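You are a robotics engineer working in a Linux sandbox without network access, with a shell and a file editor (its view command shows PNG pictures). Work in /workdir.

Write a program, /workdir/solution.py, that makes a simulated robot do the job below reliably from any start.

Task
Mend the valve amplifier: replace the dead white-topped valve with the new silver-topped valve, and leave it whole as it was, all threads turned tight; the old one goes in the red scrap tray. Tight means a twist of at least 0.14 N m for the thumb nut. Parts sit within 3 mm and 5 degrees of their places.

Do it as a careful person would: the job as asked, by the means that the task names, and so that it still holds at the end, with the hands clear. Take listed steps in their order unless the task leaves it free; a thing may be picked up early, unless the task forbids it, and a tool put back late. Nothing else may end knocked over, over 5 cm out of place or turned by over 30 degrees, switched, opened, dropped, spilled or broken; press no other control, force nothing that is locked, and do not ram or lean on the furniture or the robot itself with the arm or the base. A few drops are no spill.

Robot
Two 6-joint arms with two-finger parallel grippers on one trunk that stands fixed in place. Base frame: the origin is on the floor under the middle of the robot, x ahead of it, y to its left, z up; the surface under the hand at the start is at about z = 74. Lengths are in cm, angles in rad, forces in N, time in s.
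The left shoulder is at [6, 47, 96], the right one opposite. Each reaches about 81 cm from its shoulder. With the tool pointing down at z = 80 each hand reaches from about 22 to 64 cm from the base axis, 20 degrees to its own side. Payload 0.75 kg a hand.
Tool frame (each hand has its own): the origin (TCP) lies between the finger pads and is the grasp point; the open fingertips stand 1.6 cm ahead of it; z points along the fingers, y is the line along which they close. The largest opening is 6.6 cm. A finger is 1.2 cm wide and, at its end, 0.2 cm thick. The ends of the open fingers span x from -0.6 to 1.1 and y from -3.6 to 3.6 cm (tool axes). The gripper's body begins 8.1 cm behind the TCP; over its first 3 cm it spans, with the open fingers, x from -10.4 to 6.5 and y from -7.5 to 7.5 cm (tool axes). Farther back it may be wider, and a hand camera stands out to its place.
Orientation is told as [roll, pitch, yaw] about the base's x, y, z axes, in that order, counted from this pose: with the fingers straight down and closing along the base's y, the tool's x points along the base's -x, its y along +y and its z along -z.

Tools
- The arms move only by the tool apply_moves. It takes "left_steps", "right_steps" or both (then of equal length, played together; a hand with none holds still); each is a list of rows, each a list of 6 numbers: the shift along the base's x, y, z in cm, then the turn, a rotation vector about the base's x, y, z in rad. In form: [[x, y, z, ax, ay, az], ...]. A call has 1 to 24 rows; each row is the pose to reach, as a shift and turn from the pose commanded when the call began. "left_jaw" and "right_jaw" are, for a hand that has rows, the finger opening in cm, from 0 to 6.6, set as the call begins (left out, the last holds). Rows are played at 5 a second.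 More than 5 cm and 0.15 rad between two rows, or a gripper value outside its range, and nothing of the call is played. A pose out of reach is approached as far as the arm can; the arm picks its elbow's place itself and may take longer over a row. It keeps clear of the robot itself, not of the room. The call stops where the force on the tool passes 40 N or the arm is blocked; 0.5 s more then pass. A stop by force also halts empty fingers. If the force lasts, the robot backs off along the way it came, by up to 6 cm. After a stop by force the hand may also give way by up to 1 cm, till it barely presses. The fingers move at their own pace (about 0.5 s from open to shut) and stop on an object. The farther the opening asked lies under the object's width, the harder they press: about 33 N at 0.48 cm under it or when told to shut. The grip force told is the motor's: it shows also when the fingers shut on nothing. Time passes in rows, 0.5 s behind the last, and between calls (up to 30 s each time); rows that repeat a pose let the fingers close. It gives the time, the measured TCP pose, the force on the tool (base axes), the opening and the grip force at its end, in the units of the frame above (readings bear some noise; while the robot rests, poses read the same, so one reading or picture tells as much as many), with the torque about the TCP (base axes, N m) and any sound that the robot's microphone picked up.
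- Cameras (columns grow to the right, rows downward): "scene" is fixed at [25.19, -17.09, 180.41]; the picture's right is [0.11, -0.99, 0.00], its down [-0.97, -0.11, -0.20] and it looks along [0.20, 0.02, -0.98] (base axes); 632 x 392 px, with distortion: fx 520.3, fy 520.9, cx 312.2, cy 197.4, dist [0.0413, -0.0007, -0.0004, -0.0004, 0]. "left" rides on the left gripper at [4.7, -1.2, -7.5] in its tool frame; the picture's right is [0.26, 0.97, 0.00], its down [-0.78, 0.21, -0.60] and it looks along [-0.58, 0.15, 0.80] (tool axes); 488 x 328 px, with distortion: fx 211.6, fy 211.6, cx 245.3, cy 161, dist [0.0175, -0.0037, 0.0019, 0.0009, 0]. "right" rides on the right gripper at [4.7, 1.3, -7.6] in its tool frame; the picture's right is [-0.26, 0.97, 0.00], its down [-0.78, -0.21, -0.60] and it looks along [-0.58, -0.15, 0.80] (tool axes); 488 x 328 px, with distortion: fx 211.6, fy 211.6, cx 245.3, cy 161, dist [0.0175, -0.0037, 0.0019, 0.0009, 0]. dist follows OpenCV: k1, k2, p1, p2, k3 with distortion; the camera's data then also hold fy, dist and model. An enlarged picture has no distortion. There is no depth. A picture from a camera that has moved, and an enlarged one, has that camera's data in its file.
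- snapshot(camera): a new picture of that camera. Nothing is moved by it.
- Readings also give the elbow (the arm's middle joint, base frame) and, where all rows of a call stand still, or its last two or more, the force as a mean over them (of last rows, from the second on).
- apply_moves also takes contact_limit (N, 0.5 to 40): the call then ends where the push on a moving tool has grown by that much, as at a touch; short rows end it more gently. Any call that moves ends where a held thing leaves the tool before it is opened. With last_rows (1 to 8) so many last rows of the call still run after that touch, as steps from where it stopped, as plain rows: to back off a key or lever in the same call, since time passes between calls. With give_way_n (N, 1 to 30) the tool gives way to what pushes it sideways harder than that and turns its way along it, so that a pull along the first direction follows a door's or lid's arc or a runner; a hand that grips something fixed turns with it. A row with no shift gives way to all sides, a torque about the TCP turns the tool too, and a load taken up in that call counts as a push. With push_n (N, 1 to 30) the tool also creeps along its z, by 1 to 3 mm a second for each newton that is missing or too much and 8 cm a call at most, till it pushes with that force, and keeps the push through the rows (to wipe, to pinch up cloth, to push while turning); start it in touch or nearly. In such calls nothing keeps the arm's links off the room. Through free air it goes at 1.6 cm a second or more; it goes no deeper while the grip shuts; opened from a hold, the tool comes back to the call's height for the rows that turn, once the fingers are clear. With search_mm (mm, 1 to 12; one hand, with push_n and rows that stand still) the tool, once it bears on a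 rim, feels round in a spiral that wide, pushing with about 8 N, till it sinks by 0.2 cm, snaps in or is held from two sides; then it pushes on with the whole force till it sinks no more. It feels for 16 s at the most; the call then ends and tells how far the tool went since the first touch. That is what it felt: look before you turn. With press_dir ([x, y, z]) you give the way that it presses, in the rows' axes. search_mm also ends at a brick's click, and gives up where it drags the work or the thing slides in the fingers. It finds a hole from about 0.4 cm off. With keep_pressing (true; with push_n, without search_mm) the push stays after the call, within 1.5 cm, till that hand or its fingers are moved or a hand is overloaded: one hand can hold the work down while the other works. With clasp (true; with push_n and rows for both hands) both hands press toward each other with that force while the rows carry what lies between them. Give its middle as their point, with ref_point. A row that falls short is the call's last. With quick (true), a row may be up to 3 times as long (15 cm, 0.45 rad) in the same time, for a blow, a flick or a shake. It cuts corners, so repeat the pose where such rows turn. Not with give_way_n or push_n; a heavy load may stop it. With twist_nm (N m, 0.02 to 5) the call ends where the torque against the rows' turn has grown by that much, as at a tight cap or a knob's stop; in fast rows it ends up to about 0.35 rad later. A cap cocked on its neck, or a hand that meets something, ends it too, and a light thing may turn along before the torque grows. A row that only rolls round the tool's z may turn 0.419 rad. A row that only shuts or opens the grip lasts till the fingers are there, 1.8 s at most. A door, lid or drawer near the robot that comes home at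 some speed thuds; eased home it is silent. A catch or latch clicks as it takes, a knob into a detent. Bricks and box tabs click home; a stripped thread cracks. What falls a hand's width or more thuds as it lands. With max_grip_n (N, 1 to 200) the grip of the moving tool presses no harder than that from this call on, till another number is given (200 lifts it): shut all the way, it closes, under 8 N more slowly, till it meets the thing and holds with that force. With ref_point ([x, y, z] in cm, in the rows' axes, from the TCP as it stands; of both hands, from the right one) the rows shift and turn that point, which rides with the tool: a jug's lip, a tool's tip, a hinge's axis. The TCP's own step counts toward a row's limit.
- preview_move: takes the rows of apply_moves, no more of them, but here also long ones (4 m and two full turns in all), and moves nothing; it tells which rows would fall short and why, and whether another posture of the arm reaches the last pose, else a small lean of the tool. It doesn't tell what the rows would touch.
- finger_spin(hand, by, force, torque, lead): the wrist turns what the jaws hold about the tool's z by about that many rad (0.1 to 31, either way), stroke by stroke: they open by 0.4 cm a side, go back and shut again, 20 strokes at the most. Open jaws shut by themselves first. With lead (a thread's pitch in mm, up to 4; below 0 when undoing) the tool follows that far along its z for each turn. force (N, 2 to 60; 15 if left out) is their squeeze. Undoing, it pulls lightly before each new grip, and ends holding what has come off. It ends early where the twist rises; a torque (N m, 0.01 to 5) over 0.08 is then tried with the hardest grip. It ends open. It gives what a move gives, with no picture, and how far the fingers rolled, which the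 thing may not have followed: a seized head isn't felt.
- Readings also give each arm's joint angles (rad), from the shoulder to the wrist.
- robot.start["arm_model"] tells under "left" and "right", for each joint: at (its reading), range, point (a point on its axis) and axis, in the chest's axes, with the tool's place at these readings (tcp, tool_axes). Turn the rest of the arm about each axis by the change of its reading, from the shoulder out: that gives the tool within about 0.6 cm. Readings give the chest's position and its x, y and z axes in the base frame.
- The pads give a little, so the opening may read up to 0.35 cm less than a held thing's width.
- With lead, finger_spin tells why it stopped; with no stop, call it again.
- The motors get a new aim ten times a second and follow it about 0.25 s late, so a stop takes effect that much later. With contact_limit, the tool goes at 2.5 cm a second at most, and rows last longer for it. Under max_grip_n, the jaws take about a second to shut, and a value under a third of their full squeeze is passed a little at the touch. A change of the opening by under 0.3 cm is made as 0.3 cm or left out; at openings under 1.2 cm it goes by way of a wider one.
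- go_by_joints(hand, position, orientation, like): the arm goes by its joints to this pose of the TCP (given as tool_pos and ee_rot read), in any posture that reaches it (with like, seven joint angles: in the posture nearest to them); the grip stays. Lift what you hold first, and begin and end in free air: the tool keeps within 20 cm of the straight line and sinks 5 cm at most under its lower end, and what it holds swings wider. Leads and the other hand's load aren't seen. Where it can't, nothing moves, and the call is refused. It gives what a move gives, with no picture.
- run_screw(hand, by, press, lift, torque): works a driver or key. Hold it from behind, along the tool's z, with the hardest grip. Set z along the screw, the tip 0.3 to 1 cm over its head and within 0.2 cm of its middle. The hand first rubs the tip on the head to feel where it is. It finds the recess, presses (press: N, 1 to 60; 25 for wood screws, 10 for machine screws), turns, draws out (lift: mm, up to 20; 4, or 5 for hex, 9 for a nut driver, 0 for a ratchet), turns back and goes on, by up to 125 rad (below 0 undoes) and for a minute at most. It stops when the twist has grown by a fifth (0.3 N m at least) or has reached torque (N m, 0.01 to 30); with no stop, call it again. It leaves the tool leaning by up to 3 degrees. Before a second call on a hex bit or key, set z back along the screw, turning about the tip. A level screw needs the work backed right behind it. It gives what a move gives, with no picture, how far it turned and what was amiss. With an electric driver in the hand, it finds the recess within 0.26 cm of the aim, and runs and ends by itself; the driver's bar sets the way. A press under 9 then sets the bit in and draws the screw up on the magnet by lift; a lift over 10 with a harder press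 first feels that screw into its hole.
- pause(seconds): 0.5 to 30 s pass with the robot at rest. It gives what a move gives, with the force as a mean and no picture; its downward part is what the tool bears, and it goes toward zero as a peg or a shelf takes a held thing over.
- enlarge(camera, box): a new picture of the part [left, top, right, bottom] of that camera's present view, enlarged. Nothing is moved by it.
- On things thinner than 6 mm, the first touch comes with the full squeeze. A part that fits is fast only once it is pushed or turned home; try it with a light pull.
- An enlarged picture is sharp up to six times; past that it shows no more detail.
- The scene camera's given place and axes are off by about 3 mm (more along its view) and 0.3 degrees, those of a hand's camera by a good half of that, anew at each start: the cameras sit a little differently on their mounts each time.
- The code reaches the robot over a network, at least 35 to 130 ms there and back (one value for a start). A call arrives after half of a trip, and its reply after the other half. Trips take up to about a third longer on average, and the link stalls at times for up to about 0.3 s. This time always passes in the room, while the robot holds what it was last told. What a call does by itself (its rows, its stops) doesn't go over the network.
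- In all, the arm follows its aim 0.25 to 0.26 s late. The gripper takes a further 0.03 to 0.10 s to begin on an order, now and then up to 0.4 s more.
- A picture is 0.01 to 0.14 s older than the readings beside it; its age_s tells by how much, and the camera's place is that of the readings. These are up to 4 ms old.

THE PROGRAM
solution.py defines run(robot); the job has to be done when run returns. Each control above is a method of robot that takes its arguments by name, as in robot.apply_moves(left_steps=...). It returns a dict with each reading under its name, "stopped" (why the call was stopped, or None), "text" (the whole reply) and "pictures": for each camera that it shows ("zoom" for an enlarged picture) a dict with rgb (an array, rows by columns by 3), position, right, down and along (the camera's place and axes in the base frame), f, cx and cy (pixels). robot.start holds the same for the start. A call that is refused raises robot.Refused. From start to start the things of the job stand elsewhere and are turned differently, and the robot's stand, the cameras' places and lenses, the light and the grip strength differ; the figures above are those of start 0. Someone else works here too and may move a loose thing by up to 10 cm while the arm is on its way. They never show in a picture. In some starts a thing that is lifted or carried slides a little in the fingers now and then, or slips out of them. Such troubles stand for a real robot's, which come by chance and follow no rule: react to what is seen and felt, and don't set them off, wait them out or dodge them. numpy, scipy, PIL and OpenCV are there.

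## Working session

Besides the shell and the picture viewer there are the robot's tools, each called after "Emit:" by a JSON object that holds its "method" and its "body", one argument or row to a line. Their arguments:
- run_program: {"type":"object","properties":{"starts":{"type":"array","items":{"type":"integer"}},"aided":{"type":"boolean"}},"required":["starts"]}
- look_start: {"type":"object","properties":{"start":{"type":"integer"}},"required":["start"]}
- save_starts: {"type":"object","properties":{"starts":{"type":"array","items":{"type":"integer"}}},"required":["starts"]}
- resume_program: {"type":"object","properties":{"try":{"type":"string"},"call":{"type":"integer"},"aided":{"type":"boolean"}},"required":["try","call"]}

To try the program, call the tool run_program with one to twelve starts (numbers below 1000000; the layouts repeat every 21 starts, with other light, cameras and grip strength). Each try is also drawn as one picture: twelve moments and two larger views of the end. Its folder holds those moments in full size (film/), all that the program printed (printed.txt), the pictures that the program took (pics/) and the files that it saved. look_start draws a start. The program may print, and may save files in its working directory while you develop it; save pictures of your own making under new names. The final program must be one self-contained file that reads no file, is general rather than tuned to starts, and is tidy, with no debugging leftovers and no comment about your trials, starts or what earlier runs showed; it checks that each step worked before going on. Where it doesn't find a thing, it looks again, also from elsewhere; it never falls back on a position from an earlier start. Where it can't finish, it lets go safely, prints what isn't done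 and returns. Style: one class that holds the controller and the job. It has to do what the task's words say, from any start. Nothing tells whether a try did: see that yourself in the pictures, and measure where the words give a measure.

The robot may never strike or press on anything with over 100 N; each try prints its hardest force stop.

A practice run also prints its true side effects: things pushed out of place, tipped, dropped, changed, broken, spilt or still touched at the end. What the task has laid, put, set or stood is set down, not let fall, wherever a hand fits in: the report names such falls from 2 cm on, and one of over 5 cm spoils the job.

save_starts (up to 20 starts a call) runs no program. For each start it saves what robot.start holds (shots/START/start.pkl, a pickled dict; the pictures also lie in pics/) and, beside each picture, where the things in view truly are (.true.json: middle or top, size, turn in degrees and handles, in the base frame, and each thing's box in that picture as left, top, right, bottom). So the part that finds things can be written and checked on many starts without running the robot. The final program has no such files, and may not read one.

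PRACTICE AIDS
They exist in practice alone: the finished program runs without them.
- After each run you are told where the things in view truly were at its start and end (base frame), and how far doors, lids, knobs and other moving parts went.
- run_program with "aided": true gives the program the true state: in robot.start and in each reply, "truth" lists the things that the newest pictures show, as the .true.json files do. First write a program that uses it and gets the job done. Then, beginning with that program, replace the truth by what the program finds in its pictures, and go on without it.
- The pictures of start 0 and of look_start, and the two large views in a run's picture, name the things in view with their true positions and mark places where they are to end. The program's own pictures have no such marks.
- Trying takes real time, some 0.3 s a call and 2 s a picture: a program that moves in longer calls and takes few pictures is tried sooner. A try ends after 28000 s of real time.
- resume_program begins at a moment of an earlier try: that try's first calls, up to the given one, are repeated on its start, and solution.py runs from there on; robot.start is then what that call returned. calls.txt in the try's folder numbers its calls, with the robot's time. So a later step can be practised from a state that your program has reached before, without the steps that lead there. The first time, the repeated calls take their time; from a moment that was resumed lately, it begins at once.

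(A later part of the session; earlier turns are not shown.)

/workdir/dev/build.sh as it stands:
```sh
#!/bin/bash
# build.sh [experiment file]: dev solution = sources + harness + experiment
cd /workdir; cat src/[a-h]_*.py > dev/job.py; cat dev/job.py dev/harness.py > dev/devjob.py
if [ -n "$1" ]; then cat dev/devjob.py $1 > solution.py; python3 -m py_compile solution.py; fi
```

Emit:
{"method": "run_program", "body": {
  "starts": [258,259,260,261,262,263,264,265,266,267,268,269]
}}

```text
start 258: the program ran to its end; ended at 1108 s after 869 calls; force stops 0; side effects: none; picture: runs/130_start258/film.png
truly, at the start (base frame, cm): valve cage middle [45.7, -5.0, 82.6], turned -90.0 degrees; silver-topped valve middle [61.4, -30.6, 75.5], turned 145.0 degrees; thumb nut middle [45.7, 2.8, 88.2], turned -90.0 degrees; thumb nut middle [45.7, -12.8, 88.2], turned -90.0 degrees; amp scrap top [46.0, 18.2, 74.4], turned -90.0 degrees; red scrap tray middle [46.0, 18.2, 75.4], turned -90.0 degrees; amplifier chassis middle [48.0, -5.0, 81.3], turned -90.0 degrees
truly, at the end (base frame, cm): valve cage middle [45.6, -5.1, 82.6], turned -90.0 degrees; thumb nut middle [45.7, 2.8, 88.2], turned 26.0 degrees; thumb nut middle [45.6, -12.8, 88.2], turned -50.0 degrees; dead white-topped valve middle [45.7, 18.3, 75.9], turned -177.0 degrees; amp scrap top [46.0, 18.2, 74.4], turned -90.0 degrees; pickup cover middle [51.5, 51.5, 74.9], turned -90.0 degrees; red scrap tray middle [46.0, 18.2, 75.4], turned -90.0 degrees; cream coil middle [47.5, 64.0, 74.6], turned -86.0 degrees
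The amplifier is mended.

start 259: the program ran to its end; ended at 1152 s after 825 calls; force stops 0; side effects: none; picture: runs/130_start259/film.png
truly, at the start (base frame, cm): valve cage middle [45.7, -10.0, 82.6], turned -90.0 degrees; silver-topped valve middle [45.7, -7.6, 81.1], turned -90.0 degrees; silver-topped valve middle [54.4, -34.1, 75.5], turned -67.0 degrees; thumb nut middle [45.7, -2.2, 88.2], turned -90.0 degrees; thumb nut middle [45.7, -17.8, 88.2], turned -90.0 degrees; dead white-topped valve middle [45.7, -12.4, 81.1], turned -90.0 degrees; amp scrap top [46.0, 13.2, 74.4], turned -90.0 degrees; amplifier chassis middle [47.9, -10.0, 81.3], turned -90.0 degrees; red scrap tray middle [46.0, 13.2, 75.4], turned -90.0 degrees
truly, at the end (base frame, cm): valve cage middle [45.5, -10.0, 82.6], turned -90.0 degrees; thumb nut middle [45.5, -2.3, 88.2], turned 39.0 degrees; dead white-topped valve middle [44.8, 14.4, 75.9], turned -179.0 degrees; amp scrap top [46.0, 13.2, 74.4], turned -90.0 degrees; pickup cover middle [51.5, 46.5, 74.9], turned -90.0 degrees; cream coil middle [47.5, 59.0, 74.6], turned -86.0 degrees; red scrap tray middle [46.0, 13.2, 75.4], turned -90.0 degrees; black coil middle [54.0, 59.0, 74.6], turned -93.0 degrees
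Trouble: the retainer is not where it was.
The amplifier is mended.

start 260: the program ran to its end; ended at 1345 s after 1003 calls; force stops 0; side effects: none; picture: runs/130_start260/film.png
truly, at the start (base frame, cm): valve cage middle [45.7, -10.0, 82.6], turned -90.0 degrees; silver-topped valve middle [45.7, -7.6, 81.1], turned -90.0 degrees; silver-topped valve middle [57.9, -35.2, 75.5], turned 28.0 degrees; thumb nut middle [45.7, -2.2, 88.2], turned -90.0 degrees; thumb nut middle [45.7, -17.8, 88.2], turned -90.0 degrees; dead white-topped valve middle [45.7, -12.4, 81.1], turned -90.0 degrees; amp scrap top [46.0, 13.2, 74.4], turned -90.0 degrees; red scrap tray middle [46.0, 13.2, 75.4], turned -90.0 degrees; amplifier chassis middle [47.9, -10.0, 81.3], turned -90.0 degrees; amplifier leaflet middle [72.0, -8.1, 87.3], turned -92.0 degrees
truly, at the end (base frame, cm): valve cage middle [45.7, -9.9, 82.6], turned -90.0 degrees; silver-topped valve middle [45.7, -7.6, 81.1], turned -90.0 degrees; silver-topped valve middle [45.7, -12.4, 81.1], turned -47.0 degrees; thumb nut middle [45.7, -2.2, 88.2], turned -82.0 degrees; thumb nut middle [45.6, -17.8, 88.2], turned -72.0 degrees; dead white-topped valve middle [45.3, 13.2, 75.9], turned -177.0 degrees; amp scrap top [46.0, 13.3, 74.4], turned -90.0 degrees; pickup cover middle [51.5, 46.5, 74.9], turned -90.0 degrees; cream coil middle [47.5, 59.0, 74.6], turned -86.0 degrees; red scrap tray middle [46.0, 13.3, 75.4], turned -90.0 degrees; black coil middle [54.0, 59.0, 74.6], turned -93.0 degrees
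Trouble: the left nut is not where it was.
The amplifier is mended.

start 261: the program ran to its end; ended at 1073 s after 793 calls; force stops 0; side effects: none; picture: runs/130_start261/film.png
truly, at the start (base frame, cm): valve cage middle [45.7, -10.0, 82.6], turned -90.0 degrees; silver-topped valve middle [45.7, -7.6, 81.1], turned -90.0 degrees; silver-topped valve middle [51.1, -30.2, 75.5], turned -52.0 degrees; thumb nut middle [45.7, -2.2, 88.2], turned -90.0 degrees; thumb nut middle [45.7, -17.8, 88.2], turned -90.0 degrees; dead white-topped valve middle [45.7, -12.4, 81.1], turned -90.0 degrees; amp scrap top [46.0, 13.2, 74.4], turned -90.0 degrees; red scrap tray middle [46.0, 13.2, 75.4], turned -90.0 degrees; amplifier chassis middle [48.0, -10.0, 81.3], turned -90.0 degrees
truly, at the end (base frame, cm): valve cage middle [45.6, -10.0, 82.6], turned -90.0 degrees; silver-topped valve middle [45.6, -7.6, 81.1], turned -90.0 degrees; thumb nut middle [45.6, -2.2, 88.2], turned 85.0 degrees; thumb nut middle [45.7, -17.8, 88.2], turned -50.0 degrees; dead white-topped valve middle [45.7, 13.2, 75.9], turned -178.0 degrees; amp scrap top [46.0, 13.2, 74.4], turned -90.0 degrees; pickup cover middle [51.5, 46.5, 74.9], turned -90.0 degrees; cream coil middle [47.5, 59.0, 74.6], turned -86.0 degrees; red scrap tray middle [46.0, 13.2, 75.4], turned -90.0 degrees; black coil middle [54.0, 59.0, 74.6], turned -93.0 degrees
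The amplifier is mended.

start 262: the program ran to its end; ended at 1067 s after 805 calls; force stops 0; side effects: none; picture: runs/130_start262/film.png
truly, at the start (base frame, cm): valve cage middle [45.7, -5.0, 82.6], turned -90.0 degrees; silver-topped valve middle [45.7, -2.6, 81.1], turned -90.0 degrees; silver-topped valve middle [53.0, -35.3, 75.5], turned 24.0 degrees; thumb nut middle [45.7, 2.8, 88.2], turned -90.0 degrees; thumb nut middle [45.7, -12.8, 88.2], turned -90.0 degrees; dead white-topped valve middle [45.7, -7.4, 81.1], turned -90.0 degrees; amp scrap top [46.0, 18.2, 74.4], turned -90.0 degrees; red scrap tray middle [46.0, 18.2, 75.4], turned -90.0 degrees; amplifier chassis middle [47.9, -5.0, 81.3], turned -90.0 degrees
truly, at the end (base frame, cm): valve cage middle [45.6, -5.0, 82.6], turned -90.0 degrees; thumb nut middle [45.7, 2.8, 88.2], turned 24.0 degrees; thumb nut middle [45.7, -12.8, 88.2], turned -49.0 degrees; dead white-topped valve middle [45.5, 19.3, 75.9], turned 179.0 degrees; amp scrap top [46.4, 18.1, 74.4], turned -91.0 degrees; pickup cover middle [51.5, 51.5, 74.9], turned -90.0 degrees; red scrap tray middle [46.4, 18.1, 75.4], turned -91.0 degrees; cream coil middle [47.5, 64.0, 74.6], turned -86.0 degrees
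The amplifier is mended.

start 263: the program ran to its end; ended at 1208 s after 884 calls; force stops 0; side effects: none; picture: runs/130_start263/film.png
truly, at the start (base frame, cm): valve cage middle [45.7, -15.0, 82.6], turned -90.0 degrees; silver-topped valve middle [57.2, -36.2, 75.5], turned 98.0 degrees; thumb nut middle [45.7, -7.2, 88.2], turned -90.0 degrees; thumb nut middle [45.7, -22.8, 88.2], turned -90.0 degrees; dead white-topped valve middle [45.7, -17.4, 81.1], turned -90.0 degrees; amp scrap top [46.0, 8.2, 74.4], turned -90.0 degrees; red scrap tray middle [46.0, 8.2, 75.4], turned -90.0 degrees; amplifier chassis middle [47.9, -15.0, 81.3], turned -90.0 degrees
truly, at the end (base frame, cm): valve cage middle [45.6, -15.0, 82.6], turned -90.0 degrees; thumb nut middle [45.6, -7.2, 88.2], turned -8.0 degrees; thumb nut middle [45.7, -22.8, 88.2], turned -49.0 degrees; dead white-topped valve middle [45.8, 8.8, 75.9], turned -177.0 degrees; amp scrap top [46.3, 8.2, 74.4], turned -91.0 degrees; pickup cover middle [51.5, 41.5, 74.9], turned -90.0 degrees; cream coil middle [47.5, 54.0, 74.6], turned -86.0 degrees; black coil middle [54.0, 54.0, 74.6], turned -93.0 degrees; amplifier chassis middle [47.9, -15.0, 81.3], turned -90.0 degrees
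The amplifier is mended.

start 264: the program ran to its end; ended at 1097 s after 811 calls; force stops 0; side effects: none; picture: runs/130_start264/film.png
truly, at the start (base frame, cm): valve cage middle [45.7, -5.0, 82.6], turned -90.0 degrees; silver-topped valve middle [45.7, -2.6, 81.1], turned -90.0 degrees; silver-topped valve middle [32.3, 1.4, 75.5], turned -62.0 degrees; thumb nut middle [45.7, 2.8, 88.2], turned -90.0 degrees; thumb nut middle [45.7, -12.8, 88.2], turned -90.0 degrees; dead white-topped valve middle [45.7, -7.4, 81.1], turned -90.0 degrees; amp scrap top [46.0, 18.2, 74.4], turned -90.0 degrees; amplifier chassis middle [48.0, -5.0, 81.3], turned -90.0 degrees; red scrap tray middle [46.0, 18.2, 75.4], turned -90.0 degrees; amplifier leaflet middle [72.7, -2.4, 87.3], turned -74.0 degrees
truly, at the end (base frame, cm): valve cage middle [45.7, -4.9, 82.6], turned -90.0 degrees; silver-topped valve middle [45.7, -2.6, 81.1], turned -90.0 degrees; silver-topped valve middle [45.7, -7.4, 81.1], turned 43.0 degrees; thumb nut middle [45.7, 2.8, 88.2], turned 80.0 degrees; thumb nut middle [45.7, -12.8, 88.2], turned -49.0 degrees; dead white-topped valve middle [45.5, 19.1, 75.9], turned -177.0 degrees; amp scrap top [46.1, 18.3, 74.4], turned -90.0 degrees; pickup cover middle [51.5, 51.5, 74.9], turned -90.0 degrees; red scrap tray middle [46.1, 18.3, 75.4], turned -90.0 degrees; cream coil middle [47.5, 64.0, 74.6], turned -86.0 degrees
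Trouble: the retainer is not where it was.
The amplifier is mended.

start 265: the program ran to its end; ended at 987 s after 750 calls; force stops 0; side effects: none; picture: runs/130_start265/film.png
truly, at the start (base frame, cm): valve cage middle [45.7, -15.0, 82.6], turned -90.0 degrees; silver-topped valve middle [45.7, -12.6, 81.1], turned -90.0 degrees; silver-topped valve middle [53.3, -35.6, 75.5], turned -55.0 degrees; thumb nut middle [45.7, -7.2, 88.2], turned -90.0 degrees; thumb nut middle [45.7, -22.8, 88.2], turned -90.0 degrees; dead white-topped valve middle [45.7, -17.4, 81.1], turned -90.0 degrees; amp scrap top [46.0, 8.2, 74.4], turned -90.0 degrees; red scrap tray middle [46.0, 8.2, 75.4], turned -90.0 degrees; amplifier chassis middle [47.9, -15.0, 81.3], turned -90.0 degrees
truly, at the end (base frame, cm): valve cage middle [45.5, -15.1, 82.6], turned -90.0 degrees; silver-topped valve middle [45.6, -12.7, 81.1], turned -90.0 degrees; thumb nut middle [45.5, -7.3, 88.2], turned -1.0 degrees; thumb nut middle [45.6, -22.9, 88.2], turned 0.0 degrees; dead white-topped valve middle [45.6, 8.2, 75.9], turned -178.0 degrees; amp scrap top [46.0, 8.2, 74.4], turned -90.0 degrees; pickup cover middle [51.5, 41.5, 74.9], turned -90.0 degrees; cream coil middle [47.5, 54.0, 74.6], turned -86.0 degrees; black coil middle [54.0, 54.0, 74.6], turned -93.0 degrees; amplifier chassis middle [47.8, -15.1, 81.3], turned -90.0 degrees
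The amplifier is mended.

start 266: the program ran to its end; ended at 1127 s after 872 calls; force stops 0; side effects: none; picture: runs/130_start266/film.png
truly, at the start (base frame, cm): valve cage middle [45.7, -5.0, 82.6], turned -90.0 degrees; silver-topped valve middle [57.2, -26.0, 75.5], turned -81.0 degrees; thumb nut middle [45.7, 2.8, 88.2], turned -90.0 degrees; thumb nut middle [45.7, -12.8, 88.2], turned -90.0 degrees; dead white-topped valve middle [45.7, -7.4, 81.1], turned -90.0 degrees; amp scrap top [46.0, 18.2, 74.4], turned -90.0 degrees; amplifier chassis middle [48.0, -5.0, 81.3], turned -90.0 degrees; red scrap tray middle [46.0, 18.2, 75.4], turned -90.0 degrees
truly, at the end (base frame, cm): valve cage middle [45.7, -5.0, 82.6], turned -90.0 degrees; thumb nut middle [45.7, 2.8, 88.2], turned 22.0 degrees; thumb nut middle [45.7, -12.8, 88.2], turned -49.0 degrees; dead white-topped valve middle [45.8, 19.6, 75.9], turned -179.0 degrees; amp scrap top [46.0, 18.2, 74.4], turned -90.0 degrees; pickup cover middle [51.5, 51.5, 74.9], turned -90.0 degrees; red scrap tray middle [46.0, 18.2, 75.4], turned -90.0 degrees; cream coil middle [47.5, 64.0, 74.6], turned -86.0 degrees
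The amplifier is mended.

start 267: the program ran to its end; ended at 1102 s after 838 calls; force stops 1, the hardest at 40 N; side effects: none; picture: runs/130_start267/film.png
truly, at the start (base frame, cm): valve cage middle [50.7, -15.0, 82.6], turned -90.0 degrees; silver-topped valve middle [50.7, -12.6, 81.1], turned -90.0 degrees; silver-topped valve middle [56.6, -41.4, 75.5], turned -109.0 degrees; thumb nut middle [50.7, -7.2, 88.2], turned -90.0 degrees; thumb nut middle [50.7, -22.8, 88.2], turned -90.0 degrees; dead white-topped valve middle [50.7, -17.4, 81.1], turned -90.0 degrees; amp scrap top [51.0, 8.2, 74.4], turned -90.0 degrees; red scrap tray middle [51.0, 8.2, 75.4], turned -90.0 degrees; amplifier chassis middle [53.0, -15.0, 81.3], turned -90.0 degrees
truly, at the end (base frame, cm): valve cage middle [50.6, -15.1, 82.6], turned -90.0 degrees; silver-topped valve middle [50.7, -17.4, 81.1], turned 1.0 degrees; thumb nut middle [50.7, -7.2, 88.2], turned 75.0 degrees; thumb nut middle [50.7, -22.8, 88.2], turned -6.0 degrees; dead white-topped valve middle [50.5, 8.5, 75.9], turned -178.0 degrees; amp scrap top [51.0, 8.2, 74.4], turned -90.0 degrees; pickup cover middle [56.5, 41.5, 74.9], turned -90.0 degrees
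Trouble: the right arm was stopped (stopped in row 2 (right hand): the force on the tool passed its limit at 40 N (the readings are from after the stop); the commanded pose is now the measured one).
The amplifier is mended.

start 268: the program ran to its end; ended at 1039 s after 797 calls; force stops 0; side effects: none; picture: runs/130_start268/film.png
truly, at the start (base frame, cm): valve cage middle [45.7, -5.0, 82.6], turned -90.0 degrees; silver-topped valve middle [45.7, -2.6, 81.1], turned -90.0 degrees; silver-topped valve middle [37.1, -33.7, 75.5], turned -41.0 degrees; thumb nut middle [45.7, 2.8, 88.2], turned -90.0 degrees; thumb nut middle [45.7, -12.8, 88.2], turned -90.0 degrees; dead white-topped valve middle [45.7, -7.4, 81.1], turned -90.0 degrees; amp scrap top [46.0, 18.2, 74.4], turned -90.0 degrees; amplifier chassis middle [47.9, -5.0, 81.3], turned -90.0 degrees; red scrap tray middle [46.0, 18.2, 75.4], turned -90.0 degrees
truly, at the end (base frame, cm): valve cage middle [45.6, -5.1, 82.6], turned -90.0 degrees; thumb nut middle [45.6, 2.8, 88.2], turned 20.0 degrees; thumb nut middle [45.7, -12.8, 88.2], turned -44.0 degrees; dead white-topped valve middle [47.5, 18.3, 75.9], turned -176.0 degrees; amp scrap top [46.0, 18.2, 74.4], turned -90.0 degrees; pickup cover middle [51.5, 51.5, 74.9], turned -90.0 degrees; red scrap tray middle [46.0, 18.2, 75.4], turned -90.0 degrees; cream coil middle [47.5, 64.0, 74.6], turned -86.0 degrees
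The amplifier is mended.

start 269: the program ran to its end; ended at 1013 s after 774 calls; force stops 0; side effects: none; picture: runs/130_start269/film.png
truly, at the start (base frame, cm): valve cage middle [45.7, -15.0, 82.6], turned -90.0 degrees; silver-topped valve middle [45.7, -12.6, 81.1], turned -90.0 degrees; silver-topped valve middle [54.9, -38.3, 75.5], turned 155.0 degrees; thumb nut middle [45.7, -7.2, 88.2], turned -90.0 degrees; thumb nut middle [45.7, -22.8, 88.2], turned -90.0 degrees; dead white-topped valve middle [45.7, -17.4, 81.1], turned -90.0 degrees; amp scrap top [46.0, 8.2, 74.4], turned -90.0 degrees; red scrap tray middle [46.0, 8.2, 75.4], turned -90.0 degrees; amplifier chassis middle [48.0, -15.0, 81.3], turned -90.0 degrees; amplifier leaflet middle [71.8, -2.5, 87.3], turned -75.0 degrees
truly, at the end (base frame, cm): valve cage middle [45.6, -15.0, 82.6], turned -91.0 degrees; silver-topped valve middle [45.6, -12.6, 81.1], turned -91.0 degrees; thumb nut middle [45.7, -7.2, 88.2], turned 1.0 degrees; thumb nut middle [45.5, -22.8, 88.2], turned -10.0 degrees; dead white-topped valve middle [45.3, 8.4, 75.9], turned -178.0 degrees; amp scrap top [46.0, 8.2, 74.4], turned -90.0 degrees; pickup cover middle [51.5, 41.5, 74.9], turned -90.0 degrees; cream coil middle [47.5, 54.0, 74.6], turned -86.0 degrees; black coil middle [54.0, 54.0, 74.6], turned -93.0 degrees; amplifier chassis middle [47.8, -15.0, 81.3], turned -91.0 degrees
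The amplifier is mended.
```

View /workdir/runs/130_start259/film.png

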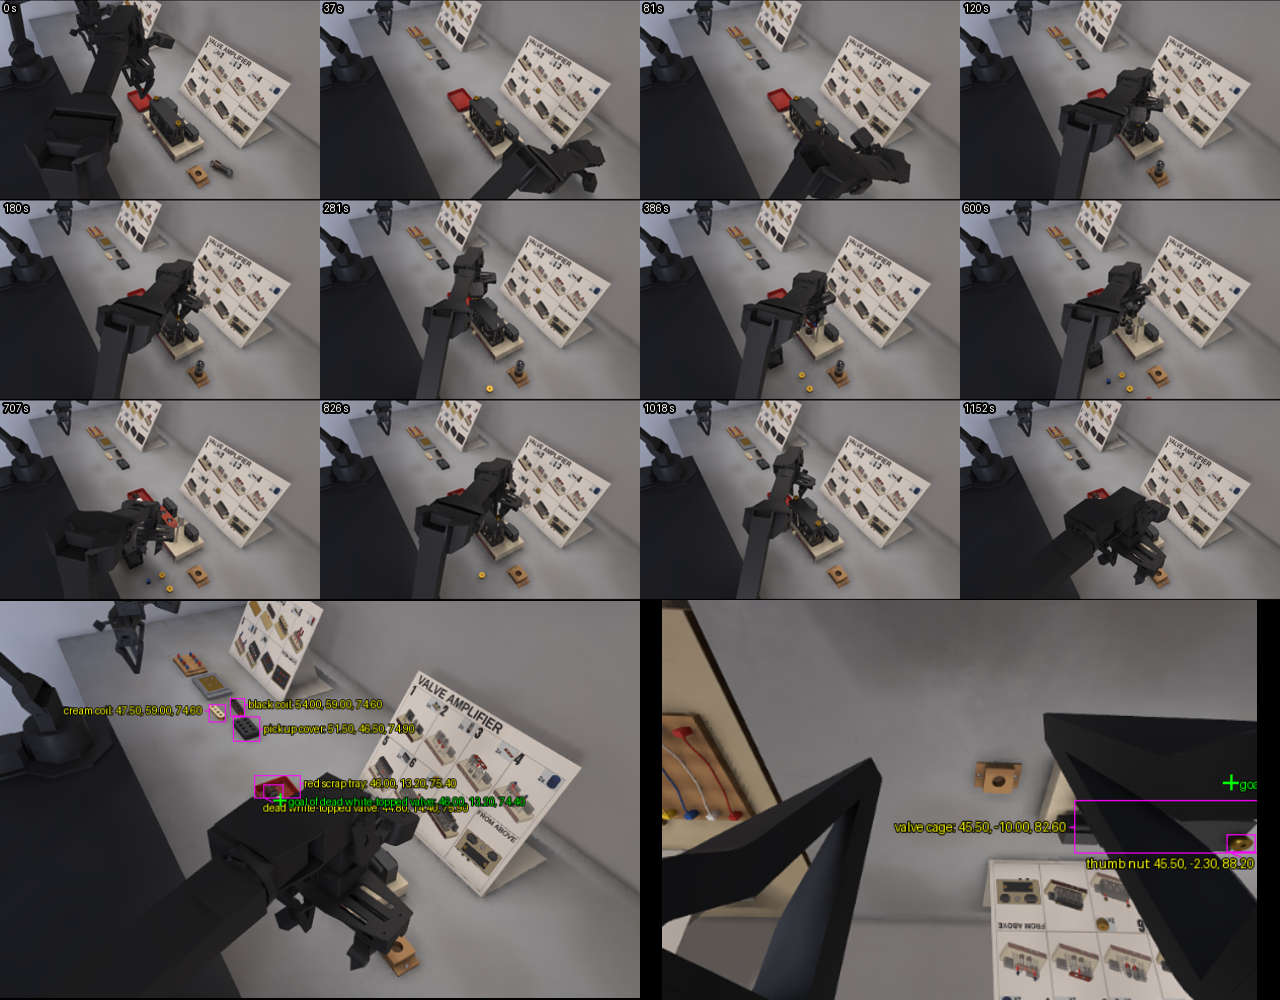

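```bash
cd /workdir && ls runs/130_start267 runs/130_start267/film | head -40; grep -n -iE "stopp|limit" runs/130_start267/calls.txt | cut -c1-200 | head; cat runs/130_start267/printed.txt | cut -c1-200; wc -l runs/130_start267/calls.txt; head -3 runs/130_start267/calls.txt | cut -c1-300
```

```text
runs/130_start267:
calls.txt
film
film.png
pics
printed.txt
solution.py

runs/130_start267/film:
00_0s.png
01_37s.png
02_74s.png
03_110s.png
04_168s.png
05_246s.png
06_391s.png
07_539s.png
08_706s.png
09_826s.png
10_967s.png
11_1102s.png
Trouble: the right arm was stopped (stopped in row 2 (right hand): the force on the tool passed its limit at 40 N (the readings are from after the stop); the commanded pose is now the measured one).
The amplifier is mended.
838 runs/130_start267/calls.txt
1 0.8 s go_by_joints
2 3.8 s apply_moves
3 3.8 s enlarge
```

```bash
cd /workdir && ls runs/130_start259/pics | tail -6; grep -n go_by runs/130_start267/calls.txt; ls runs/130_start267/pics | wc -l; ls runs/130_start267/pics | head -8; cat /tmp/sheet.py
```

```text
782_zoom.json
782_zoom.png
783_zoom.json
783_zoom.png
793_zoom.json
793_zoom.png
1:1 0.8 s go_by_joints
4:4 5.3 s go_by_joints
477:477 646.9 s go_by_joints
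479:479 648.8 s go_by_joints
288
000_left.json
000_left.png
000_right.json
000_right.png
000_scene.json
000_scene.png
003_zoom.json
003_zoom.png
import sys,cv2,numpy as np
d,cols,scale=sys.argv[1],int(sys.argv[2]),float(sys.argv[3])
ims=[]
for f in sys.argv[4:]:
    im=cv2.imread(f'/workdir/runs/{d}/{f}')
    if im is None: continue
    im=cv2.resize(im,(int(488*scale),int(328*scale)),interpolation=cv2.INTER_AREA if scale<1 else cv2.INTER_CUBIC)
    im=(255*(im/255.)**.6).astype(np.uint8)
    cv2.putText(im,f,(4,16),0,.5,(0,255,255),1); ims.append(im)
while len(ims)%cols: ims.append(ims[0]*0)
cv2.imwrite('/tmp/sheet.png',np.vstack([np.hstack(ims[i:i+cols]) for i in range(0,len(ims),cols)]))
```

```bash
cd /workdir && sed -n 462,492p runs/130_start267/calls.txt | tr '\n' ';'; echo; ls runs/130_start267/pics | grep png | awk -F_ '$1>455 && $1<500' | tr '\n' ' '; python3 /tmp/sheet.py 130_start259 2 1 pics/782_zoom.png pics/783_zoom.png pics/793_zoom.png film/10_1018s.png; cp /tmp/sheet.png /tmp/s259.png
```

```text
462 629.6 s enlarge;463 635.7 s apply_moves;464 635.8 s enlarge;465 635.8 s enlarge;466 637.6 s apply_moves;467 638.5 s apply_moves;468 639.3 s apply_moves;469 640.2 s apply_moves;470 641.4 s apply_moves;471 642.2 s apply_moves;472 642.9 s apply_moves;473 643.7 s apply_moves;474 644.4 s apply_moves;475 645.2 s apply_moves;476 646.2 s apply_moves;477 646.9 s go_by_joints;478 648.1 s apply_moves;479 648.8 s go_by_joints;480 651.4 s apply_moves;481 651.5 s enlarge;482 651.5 s enlarge;483 653.4 s apply_moves;484 654.4 s apply_moves;485 655.1 s apply_moves;486 655.9 s apply_moves;487 656.8 s apply_moves;488 658.0 s apply_moves;489 658.7 s apply_moves;490 659.5 s apply_moves;491 660.2 s apply_moves;492 661.0 s apply_moves;
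457_zoom.png 461_zoom.png 462_zoom.png 464_zoom.png 465_zoom.png 479_zoom.png 480_zoom.png 484_zoom.png 485_zoom.png 499_zoom.png 
```

View /tmp/s259.png

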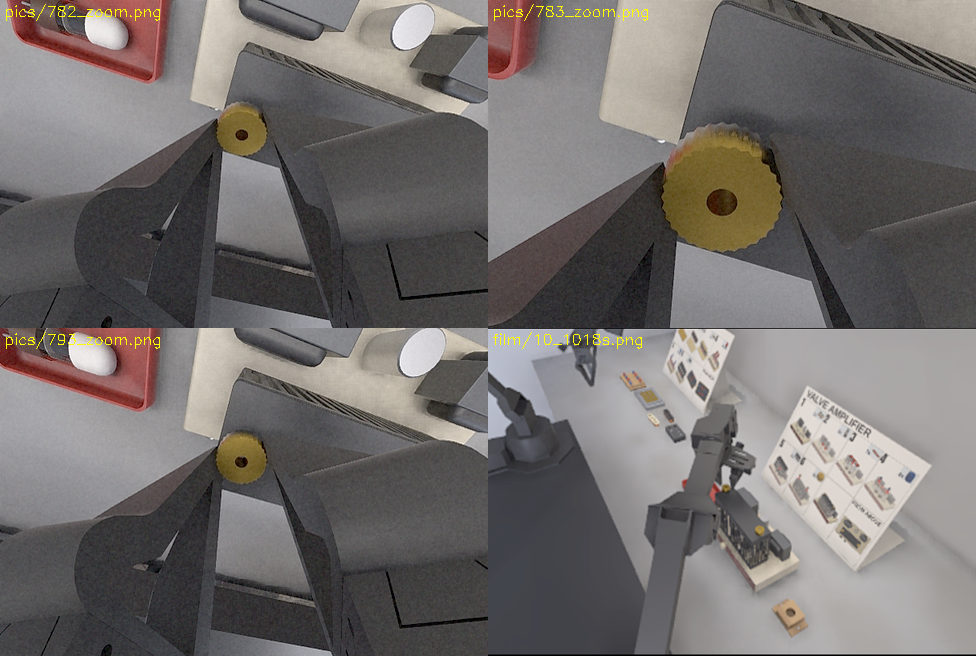

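```bash
cd /workdir && python3 /tmp/sheet.py 130_start267 3 .9 pics/457_zoom.png pics/461_zoom.png pics/462_zoom.png pics/464_zoom.png pics/465_zoom.png pics/479_zoom.png pics/480_zoom.png pics/484_zoom.png pics/485_zoom.png
```

```text
(no output)
```

View /tmp/sheet.png

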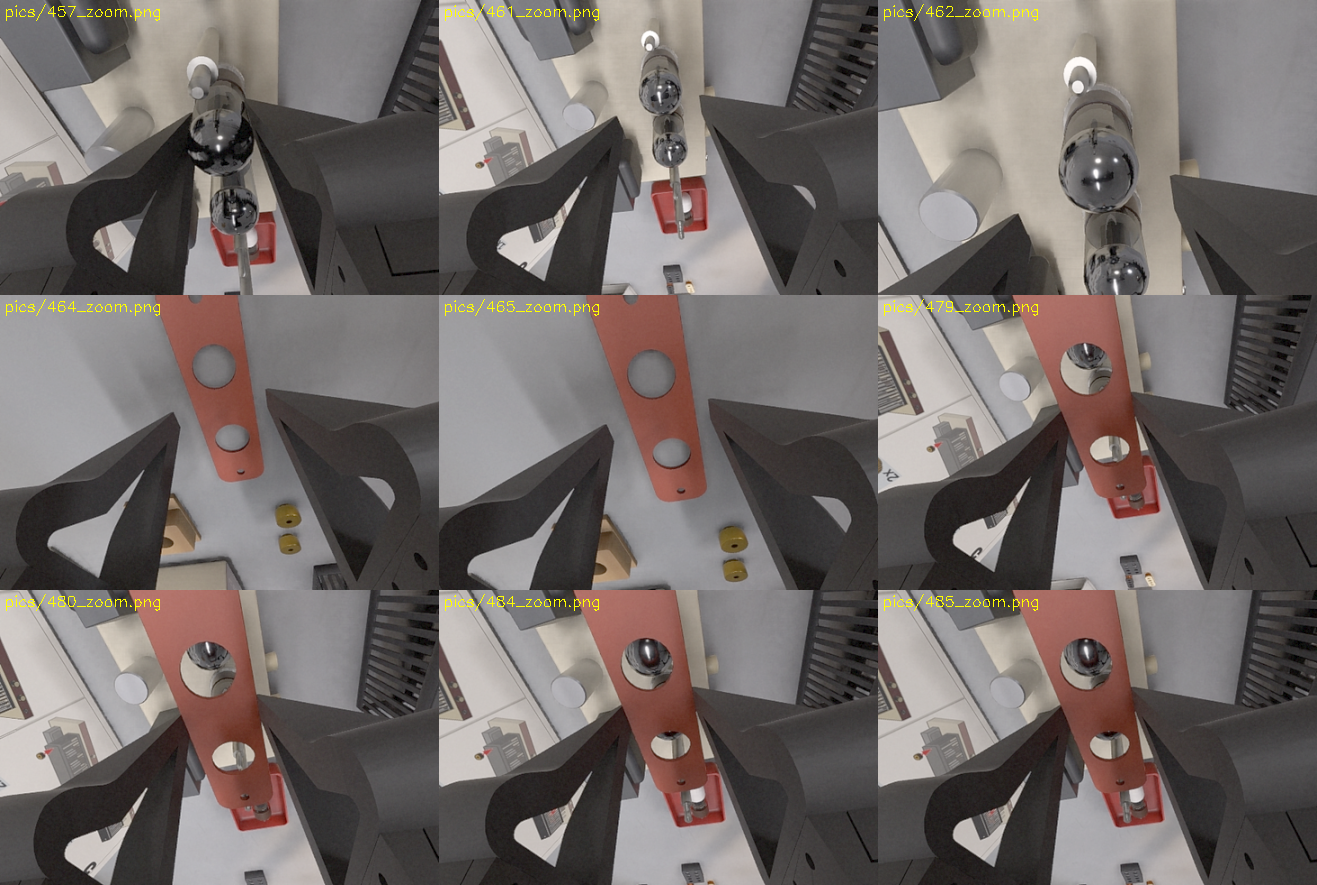

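```bash
cd /workdir && cat > solution.py <<'EOF'
def run(robot):
    s = robot.start
    for k in ('right_tool_pos', 'right_ee_rot', 'right_contact_force', 'right_torque', 'right_grip_width', 'right_gripper_force', 'right_joint angles', 'stopped'):
        print(k, s.get(k))
EOF
```

```text
(no output)
```

Emit:
{"method": "resume_program", "body": {
  "try": "130_start267",
  "call": 474
}}

```text
start 267: the program ran to its end; ended at 644 s after 0 calls; force stops 0; side effects: none; picture: runs/131_start267/film.png
truly, at the start (base frame, cm): valve cage middle [50.7, -15.0, 82.6], turned -90.0 degrees; silver-topped valve middle [50.7, -12.6, 81.1], turned -90.0 degrees; silver-topped valve middle [56.6, -41.4, 75.5], turned -109.0 degrees; thumb nut middle [50.7, -7.2, 88.2], turned -90.0 degrees; thumb nut middle [50.7, -22.8, 88.2], turned -90.0 degrees; dead white-topped valve middle [50.7, -17.4, 81.1], turned -90.0 degrees; amp scrap top [51.0, 8.2, 74.4], turned -90.0 degrees; red scrap tray middle [51.0, 8.2, 75.4], turned -90.0 degrees; amplifier chassis middle [53.0, -15.0, 81.3], turned -90.0 degrees
truly, at the end (base frame, cm): valve retainer middle [50.7, -14.9, 85.1], turned -90.0 degrees; valve cage middle [33.3, -13.2, 78.9], turned -90.0 degrees; silver-topped valve middle [50.7, -12.6, 81.1], turned -90.0 degrees; silver-topped valve middle [50.7, -17.4, 81.1], turned 1.0 degrees; push-on cap middle [34.0, -34.7, 74.8], turned -1.0 degrees; push-on cap middle [33.9, -29.8, 74.8], turned -90.0 degrees; thumb nut middle [39.0, -36.0, 74.7], turned -169.0 degrees; dead white-topped valve middle [50.5, 8.5, 75.9], turned -178.0 degrees; amp scrap top [51.0, 8.2, 74.4], turned -90.0 degrees; amplifier chassis middle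 [52.9, -15.0, 81.3], turned -90.0 degrees; cream coil middle [52.5, 54.0, 74.6], turned -86.0 degrees; pickup cover middle [56.5, 41.5, 74.9], turned -90.0 degrees
right_tool_pos [34.49, -34.62, 76.01]
right_ee_rot [0.005, 0.154, 0.047]
right_contact_force [-1.0, -1.1, 2.5]
right_torque [0.02, 0.01, 0.0]
right_grip_width 2.82
right_gripper_force 0.1
right_joint angles [0.375, 0.421, 0.0, 2.15, 0.082, 0.719, 0.262]
stopped None
```

Emit:
{"method": "resume_program", "body": {
  "try": "130_start267",
  "call": 475
}}

```text
start 267: the program ran to its end; ended at 645 s after 0 calls; force stops 1, the hardest at 40 N; side effects: none; picture: runs/132_start267/film.png
truly, at the start (base frame, cm): valve cage middle [50.7, -15.0, 82.6], turned -90.0 degrees; silver-topped valve middle [50.7, -12.6, 81.1], turned -90.0 degrees; silver-topped valve middle [56.6, -41.4, 75.5], turned -109.0 degrees; thumb nut middle [50.7, -7.2, 88.2], turned -90.0 degrees; thumb nut middle [50.7, -22.8, 88.2], turned -90.0 degrees; dead white-topped valve middle [50.7, -17.4, 81.1], turned -90.0 degrees; amp scrap top [51.0, 8.2, 74.4], turned -90.0 degrees; red scrap tray middle [51.0, 8.2, 75.4], turned -90.0 degrees; amplifier chassis middle [53.0, -15.0, 81.3], turned -90.0 degrees
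truly, at the end (base frame, cm): valve retainer middle [50.7, -14.9, 85.1], turned -90.0 degrees; valve cage middle [33.3, -13.2, 78.9], turned -90.0 degrees; silver-topped valve middle [50.7, -12.6, 81.1], turned -90.0 degrees; silver-topped valve middle [50.7, -17.4, 81.1], turned 1.0 degrees; push-on cap middle [34.0, -34.5, 74.8], turned 0.0 degrees; push-on cap middle [33.9, -29.8, 74.8], turned -90.0 degrees; thumb nut middle [39.0, -36.0, 74.7], turned -169.0 degrees; dead white-topped valve middle [50.5, 8.5, 75.9], turned -178.0 degrees; amplifier chassis middle [52.9, -15.0, 81.3], turned -90.0 degrees; cream coil middle [52.5, 54.0, 74.6], turned -86.0 degrees; pickup cover middle [56.5, 41.5, 74.9], turned -90.0 degrees
right_tool_pos [34.44, -34.62, 76.0]
right_ee_rot [0.004, 0.155, 0.045]
right_contact_force [-2.9, -1.5, -0.9]
right_torque [0.14, -0.21, -0.11]
right_grip_width 1.56
right_gripper_force 0.1
right_joint angles [0.375, 0.421, 0.0, 2.149, 0.082, 0.721, 0.264]
stopped stopped in row 2 (right hand): the force on the tool passed its limit at 40 N (the readings are from after the stop); the commanded pose is now the measured one
```

Emit:
{"method": "resume_program", "body": {
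  "try": "130_start267",
  "call": 476
}}

```text
start 267: the program ran to its end; ended at 646 s after 0 calls; force stops 1, the hardest at 40 N; side effects: none; picture: runs/133_start267/film.png
truly, at the start (base frame, cm): valve cage middle [50.7, -15.0, 82.6], turned -90.0 degrees; silver-topped valve middle [50.7, -12.6, 81.1], turned -90.0 degrees; silver-topped valve middle [56.6, -41.4, 75.5], turned -109.0 degrees; thumb nut middle [50.7, -7.2, 88.2], turned -90.0 degrees; thumb nut middle [50.7, -22.8, 88.2], turned -90.0 degrees; dead white-topped valve middle [50.7, -17.4, 81.1], turned -90.0 degrees; amp scrap top [51.0, 8.2, 74.4], turned -90.0 degrees; red scrap tray middle [51.0, 8.2, 75.4], turned -90.0 degrees; amplifier chassis middle [53.0, -15.0, 81.3], turned -90.0 degrees
truly, at the end (base frame, cm): valve retainer middle [50.7, -14.9, 85.1], turned -90.0 degrees; valve cage middle [33.3, -13.2, 78.9], turned -90.0 degrees; silver-topped valve middle [50.7, -12.6, 81.1], turned -90.0 degrees; silver-topped valve middle [50.7, -17.4, 81.1], turned 1.0 degrees; push-on cap middle [34.0, -34.5, 74.8], turned 0.0 degrees; push-on cap middle [33.9, -29.8, 74.8], turned -90.0 degrees; thumb nut middle [39.0, -36.0, 74.7], turned -169.0 degrees; dead white-topped valve middle [50.5, 8.5, 75.9], turned -178.0 degrees; amplifier chassis middle [52.9, -15.0, 81.3], turned -90.0 degrees; cream coil middle [52.5, 54.0, 74.6], turned -86.0 degrees; pickup cover middle [56.5, 41.5, 74.9], turned -90.0 degrees
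right_tool_pos [34.53, -34.59, 75.99]
right_ee_rot [0.005, 0.152, 0.047]
right_contact_force [2.5, 0.8, -5.6]
right_torque [-0.06, 0.23, 0.01]
right_grip_width 2.75
right_gripper_force 0.1
right_joint angles [0.375, 0.421, 0.0, 2.149, 0.082, 0.717, 0.264]
stopped None
```

```bash
cd /workdir && cp /tmp/cand_130.py solution.py; ls -t /tmp/*.py dev/*.py | head -70 | tr '\n' ' '; echo; for d in runs/*start194 runs/*start198; do echo $d; done; grep -l -i "twist" /tmp/*.py | head -20
```

```text
/tmp/cand_130.py dev/devjob.py dev/job.py /tmp/drop_run.py /tmp/ed.py /tmp/cc.py /tmp/drop.py /tmp/cand_119.py /tmp/sb.py /tmp/fm.py /tmp/v1.py /tmp/fl.py /tmp/cl.py /tmp/stat.py /tmp/whole.py /tmp/ends.py /tmp/cand_106.py /tmp/near.py /tmp/sub.py /tmp/prev.py /tmp/pl.py /tmp/cand_098.py /tmp/tr.py /tmp/perch.py /tmp/fr.py /tmp/ft.py /tmp/dk.py /tmp/rec.py /tmp/e6.py /tmp/e5.py /tmp/c1.py /tmp/e4.py /tmp/e3.py /tmp/e2.py /tmp/sheet.py /tmp/e1.py /tmp/final_072.py /tmp/cand.py /tmp/f6.py /tmp/f5.py /tmp/xt.py /tmp/final_067.py /tmp/peek.py /tmp/pa.py /tmp/x177.py /tmp/st.py /tmp/a4.py /tmp/a3.py /tmp/a2.py /tmp/a1.py /tmp/spots.py /tmp/x161.py /tmp/t8.py /tmp/t1.py /tmp/f4.py /tmp/n3.py /tmp/n2.py /tmp/n1.py /tmp/x.py dev/twists.py /tmp/f3.py /tmp/f2.py /tmp/f1.py /tmp/dropper.py dev/harness.py /tmp/e10.py /tmp/s3.py /tmp/s2.py /tmp/e9.py /tmp/s1.py 
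runs/067_start194
runs/071_start194
runs/068_start198
runs/069_start198
runs/070_start198
/tmp/cand.py
/tmp/cand_098.py
/tmp/cand_106.py
/tmp/cand_119.py
/tmp/cand_130.py
/tmp/e10.py
/tmp/final_067.py
/tmp/final_072.py
/tmp/xt.py
```

```bash
cd /workdir && cat /tmp/xt.py; tail -20 runs/071_start194/printed.txt | cut -c1-200; diff <(cat /tmp/final_067.py) runs/071_start194/solution.py | head -60
```

```text
def run(robot):
    for name in 'left', 'right':
        robot.start['pictures'][name] = robot.snapshot(camera=name)['pictures'][name]
    s = Dev(Logged(robot))
    for h in s.left, s.right: s.stand_by(h); s.calibrate(h)
    s.find_amplifier(s.right); s.recall(s.things['block'])
    for name in 'right nut', 'left nut':
        nut = s.things[name]; hand = s.reach_nut(nut, 1); s.sight(hand); s.centre(hand, nut, 0, .008)
        s.twists = []
        for _ in range(6): s.roll(hand, hand.side * .03)
        free = np.mean(s.twists[2:]); s.twists = []
        s.pinch(hand, nut); q0 = s.joints(hand)[5]
        while len(s.twists) < 25 and not (len(s.twists) > 1 and np.mean(s.twists[-2:]) - free > .145): s.roll(hand, hand.side * .015)
        print(name, hand.name, 'free', round(free, 3), 'net', (np.array(s.twists) - free).round(2), 'rolled deg', round(np.degrees(s.joints(hand)[5] - q0), 1))
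        s.set_jaw(hand, NUT.opening); s.rise(hand, 4)
    s.use(s.right); s.travel(s.right, s.lookouts(s.right)[0], jaw=6.6)
right nut right free -0.026 net [0.12 0.2 ] rolled deg 0.5
left nut left free 0.024 net [0.07 0.22] rolled deg -0.1
1729a1730,1879
> 
> # ================================================================ development harness
> import pickle, time, sys, os
> np.set_printoptions(precision=2, suppress=True, linewidth=200)
> SORTS = {k.name: k for k in (NUT, CAP, CAGE, RETAINER, VALVE, BLOCK, TRAY, AMPLIFIER)}
> class Logged:
>     def __init__(s, robot):
>         s.r = robot; s.start = robot.start; s.Refused = robot.Refused; s.f = open('log.pkl', 'wb'); s.n = 0; s.truth = None
>         s.put('start', {}, robot.start)
>     def put(s, name, k, r):
>         r = dict(r); r.pop('pictures', None)
>         pickle.dump((s.n, name, k, r), s.f); s.f.flush(); s.n += 1
>     def note(s, **k):
>         pickle.dump((s.n - 1, 'note', k, {}), s.f); s.f.flush()
>     def __getattr__(s, name):
>         def f(**k):
>             r = getattr(s.r, name)(**k); s.put(name, k, r)
>             if name == 'enlarge': s.truth = r.get('truth')
>             if r.get('heard'): log('     heard:', r['heard'], 'call', s.n - 1)
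>             if r.get('stopped') or 'out of reach' in r['text']:
>                 log('     STOPPED:', r['stopped'], [l for l in r['text'].split('\n') if not l.startswith(('left_', 'right_', 'chest'))])
>             return r
>         return f
> def draw(view, items, colours=((0, 255, 0), (255, 0, 255), (0, 255, 255))):
>     im = np.ascontiguousarray(view.rgb[:, :, ::-1]).copy()
>     for (body, T, screens), c in zip(items, colours):
>         for u in outline(body, T, view, screens).pixels: cv2.circle(im, (int(u[0] * 8), int(u[1] * 8)), 4, c, -1, cv2.LINE_AA, 3)
>     return im
> _make_view = make_view
> def make_view(picture, T, cast):
>     v = _make_view(picture, T, cast); v.rgb = picture['rgb']; return v
> _print = print; LOG = []; STRICT = False
> def log(*a):
>     with open('log.txt', 'a') as f: _print(*a, file=f)
> _recognise = recognise
> def recognise(sort, view, screens, *a, **k):
>     t = time.time(); f = _recognise(sort, view, screens, *a, **k)
>     if hasattr(view, 'nv') and not hasattr(view, 'T0'):
>         log(f'  v{view.nv} recognise {sort.name} {f.score:.2f}', *((f.T[:3, 3], f.T[:3, 2], f'n{f.support:.0f}') if f.score else ()), f'{time.time()-t:.1f}s')
>         if f.score: cv2.imwrite(f's{view.nv:03d}.jpg', draw(view, [(sort.shape, f.T, screens)]))
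>     return f
> _tint = tint
> def tint(view, points, colour):
>     t = _tint(view, points, colour)
>     if len(points) <= 121: log(f'  v{view.nv} tint {t.sum()/121:.2f} of {len(points)}')
>     return t
> class Dev(Mender):
>     nv = 0; base = 0
>     def say(self, *a): log(f'[{self.now["time"]:.0f}s c{self.robot.n - 1 + self.base}]', *a)
>     def look(self, hand, focus=None, radius=None):
>         v = super().look(hand, focus, radius); v.nv = self.nv; self.nv += 1; self.last = v
>         cv2.imwrite(f'v{v.nv:03d}.png', v.rgb[:, :, ::-1])
>         self.robot.note(nv=v.nv, view=hand.name, T=v.T, tool=self.where(hand), w=self.width(hand), f=v.f, c=v.c, cast=v.cast, bench=self.bench(), mount=hand.mount,
>                         held=hand.held and hand.held.name, grip=hand.grip, things={n: (t.sort.name, t.T, t.fitted) for n, t in self.things.items()})
>         return v
>     def calibrate(self, hand):
>         m = hand.mount; f = super().calibrate(hand); log('  mount', hand.name, f'{f.score:.2f}', hand.mount[:3, 3] - m[:3, 3]); return f
>     def locate(self, hand, views, *a, **k):
>         before = self.where(hand); t = time.time(); f = super().locate(hand, views, *a, **k); d = gap(inv(f.T) @ before, before)
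```

```bash
cd /workdir && bash dev/build.sh /tmp/xt.py && echo built; tail -1 runs/130_start265/calls.txt; tail -1 runs/130_start260/calls.txt
```

```text
built
750 986.9 s apply_moves
1003 1345.2 s apply_moves
```

Emit:
{"method": "resume_program", "body": {
  "try": "130_start265",
  "call": 750
}}

```text
start 265: the program ran to its end; ended at 1048 s after 59 calls; force stops 0; side effects: none; picture: runs/134_start265/film.png
truly, at the start (base frame, cm): valve cage middle [45.7, -15.0, 82.6], turned -90.0 degrees; silver-topped valve middle [45.7, -12.6, 81.1], turned -90.0 degrees; silver-topped valve middle [53.3, -35.6, 75.5], turned -55.0 degrees; thumb nut middle [45.7, -7.2, 88.2], turned -90.0 degrees; thumb nut middle [45.7, -22.8, 88.2], turned -90.0 degrees; dead white-topped valve middle [45.7, -17.4, 81.1], turned -90.0 degrees; amp scrap top [46.0, 8.2, 74.4], turned -90.0 degrees; red scrap tray middle [46.0, 8.2, 75.4], turned -90.0 degrees; amplifier chassis middle [47.9, -15.0, 81.3], turned -90.0 degrees
truly, at the end (base frame, cm): valve cage middle [45.5, -15.1, 82.6], turned -90.0 degrees; silver-topped valve middle [45.6, -12.7, 81.1], turned -90.0 degrees; silver-topped valve middle [45.6, -17.5, 81.1], turned -1.0 degrees; thumb nut middle [45.5, -7.3, 88.2], turned -1.0 degrees; thumb nut middle [45.6, -22.9, 88.2], turned 0.0 degrees; dead white-topped valve middle [45.6, 8.2, 75.9], turned -178.0 degrees; amp scrap top [46.0, 8.2, 74.4], turned -90.0 degrees; amplifier chassis middle [47.8, -15.1, 81.3], turned -90.0 degrees; pickup cover middle [51.5, 41.5, 74.9], turned -90.0 degrees; cream coil middle [47.5, 54.0, 74.6], turned -86.0 degrees; red scrap tray middle [46.0, 8.2, 75.4], turned -90.0 degrees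; black coil middle [54.0, 54.0, 74.6], turned -93.0 degrees
right nut right free 0.008 net [0.   0.14 0.19] rolled deg 0.7
left nut right free 0.021 net [0.04 0.18 0.28] rolled deg 0.6
```

Emit:
{"method": "resume_program", "body": {
  "try": "130_start267",
  "call": 838
}}

```text
start 267: the program ran to its end; ended at 1173 s after 68 calls; force stops 1, the hardest at 40 N; side effects: none; picture: runs/135_start267/film.png
truly, at the start (base frame, cm): valve cage middle [50.7, -15.0, 82.6], turned -90.0 degrees; silver-topped valve middle [50.7, -12.6, 81.1], turned -90.0 degrees; silver-topped valve middle [56.6, -41.4, 75.5], turned -109.0 degrees; thumb nut middle [50.7, -7.2, 88.2], turned -90.0 degrees; thumb nut middle [50.7, -22.8, 88.2], turned -90.0 degrees; dead white-topped valve middle [50.7, -17.4, 81.1], turned -90.0 degrees; amp scrap top [51.0, 8.2, 74.4], turned -90.0 degrees; red scrap tray middle [51.0, 8.2, 75.4], turned -90.0 degrees; amplifier chassis middle [53.0, -15.0, 81.3], turned -90.0 degrees
truly, at the end (base frame, cm): valve cage middle [50.6, -15.1, 82.6], turned -90.0 degrees; silver-topped valve middle [50.7, -12.6, 81.1], turned -90.0 degrees; silver-topped valve middle [50.7, -17.4, 81.1], turned 1.0 degrees; thumb nut middle [50.7, -7.2, 88.2], turned 75.0 degrees; thumb nut middle [50.7, -22.8, 88.2], turned -7.0 degrees; dead white-topped valve middle [50.5, 8.5, 75.9], turned -178.0 degrees; amp scrap top [51.0, 8.2, 74.4], turned -90.0 degrees; amplifier chassis middle [52.9, -15.0, 81.3], turned -90.0 degrees; pickup cover middle [56.5, 41.5, 74.9], turned -90.0 degrees; cream coil middle [52.5, 54.0, 74.6], turned -86.0 degrees; red scrap tray middle [51.0, 8.2, 75.4], turned -90.0 degrees
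right nut right free 0.018 net [0.02 0.17 0.23] rolled deg 0.5
left nut right free 0.016 net [0.1  0.17 0.29] rolled deg 0.7
```

```bash
cd /workdir && cp /tmp/cand_130.py solution.py && cmp solution.py runs/130_start258/solution.py && echo same
```

```text
same
```

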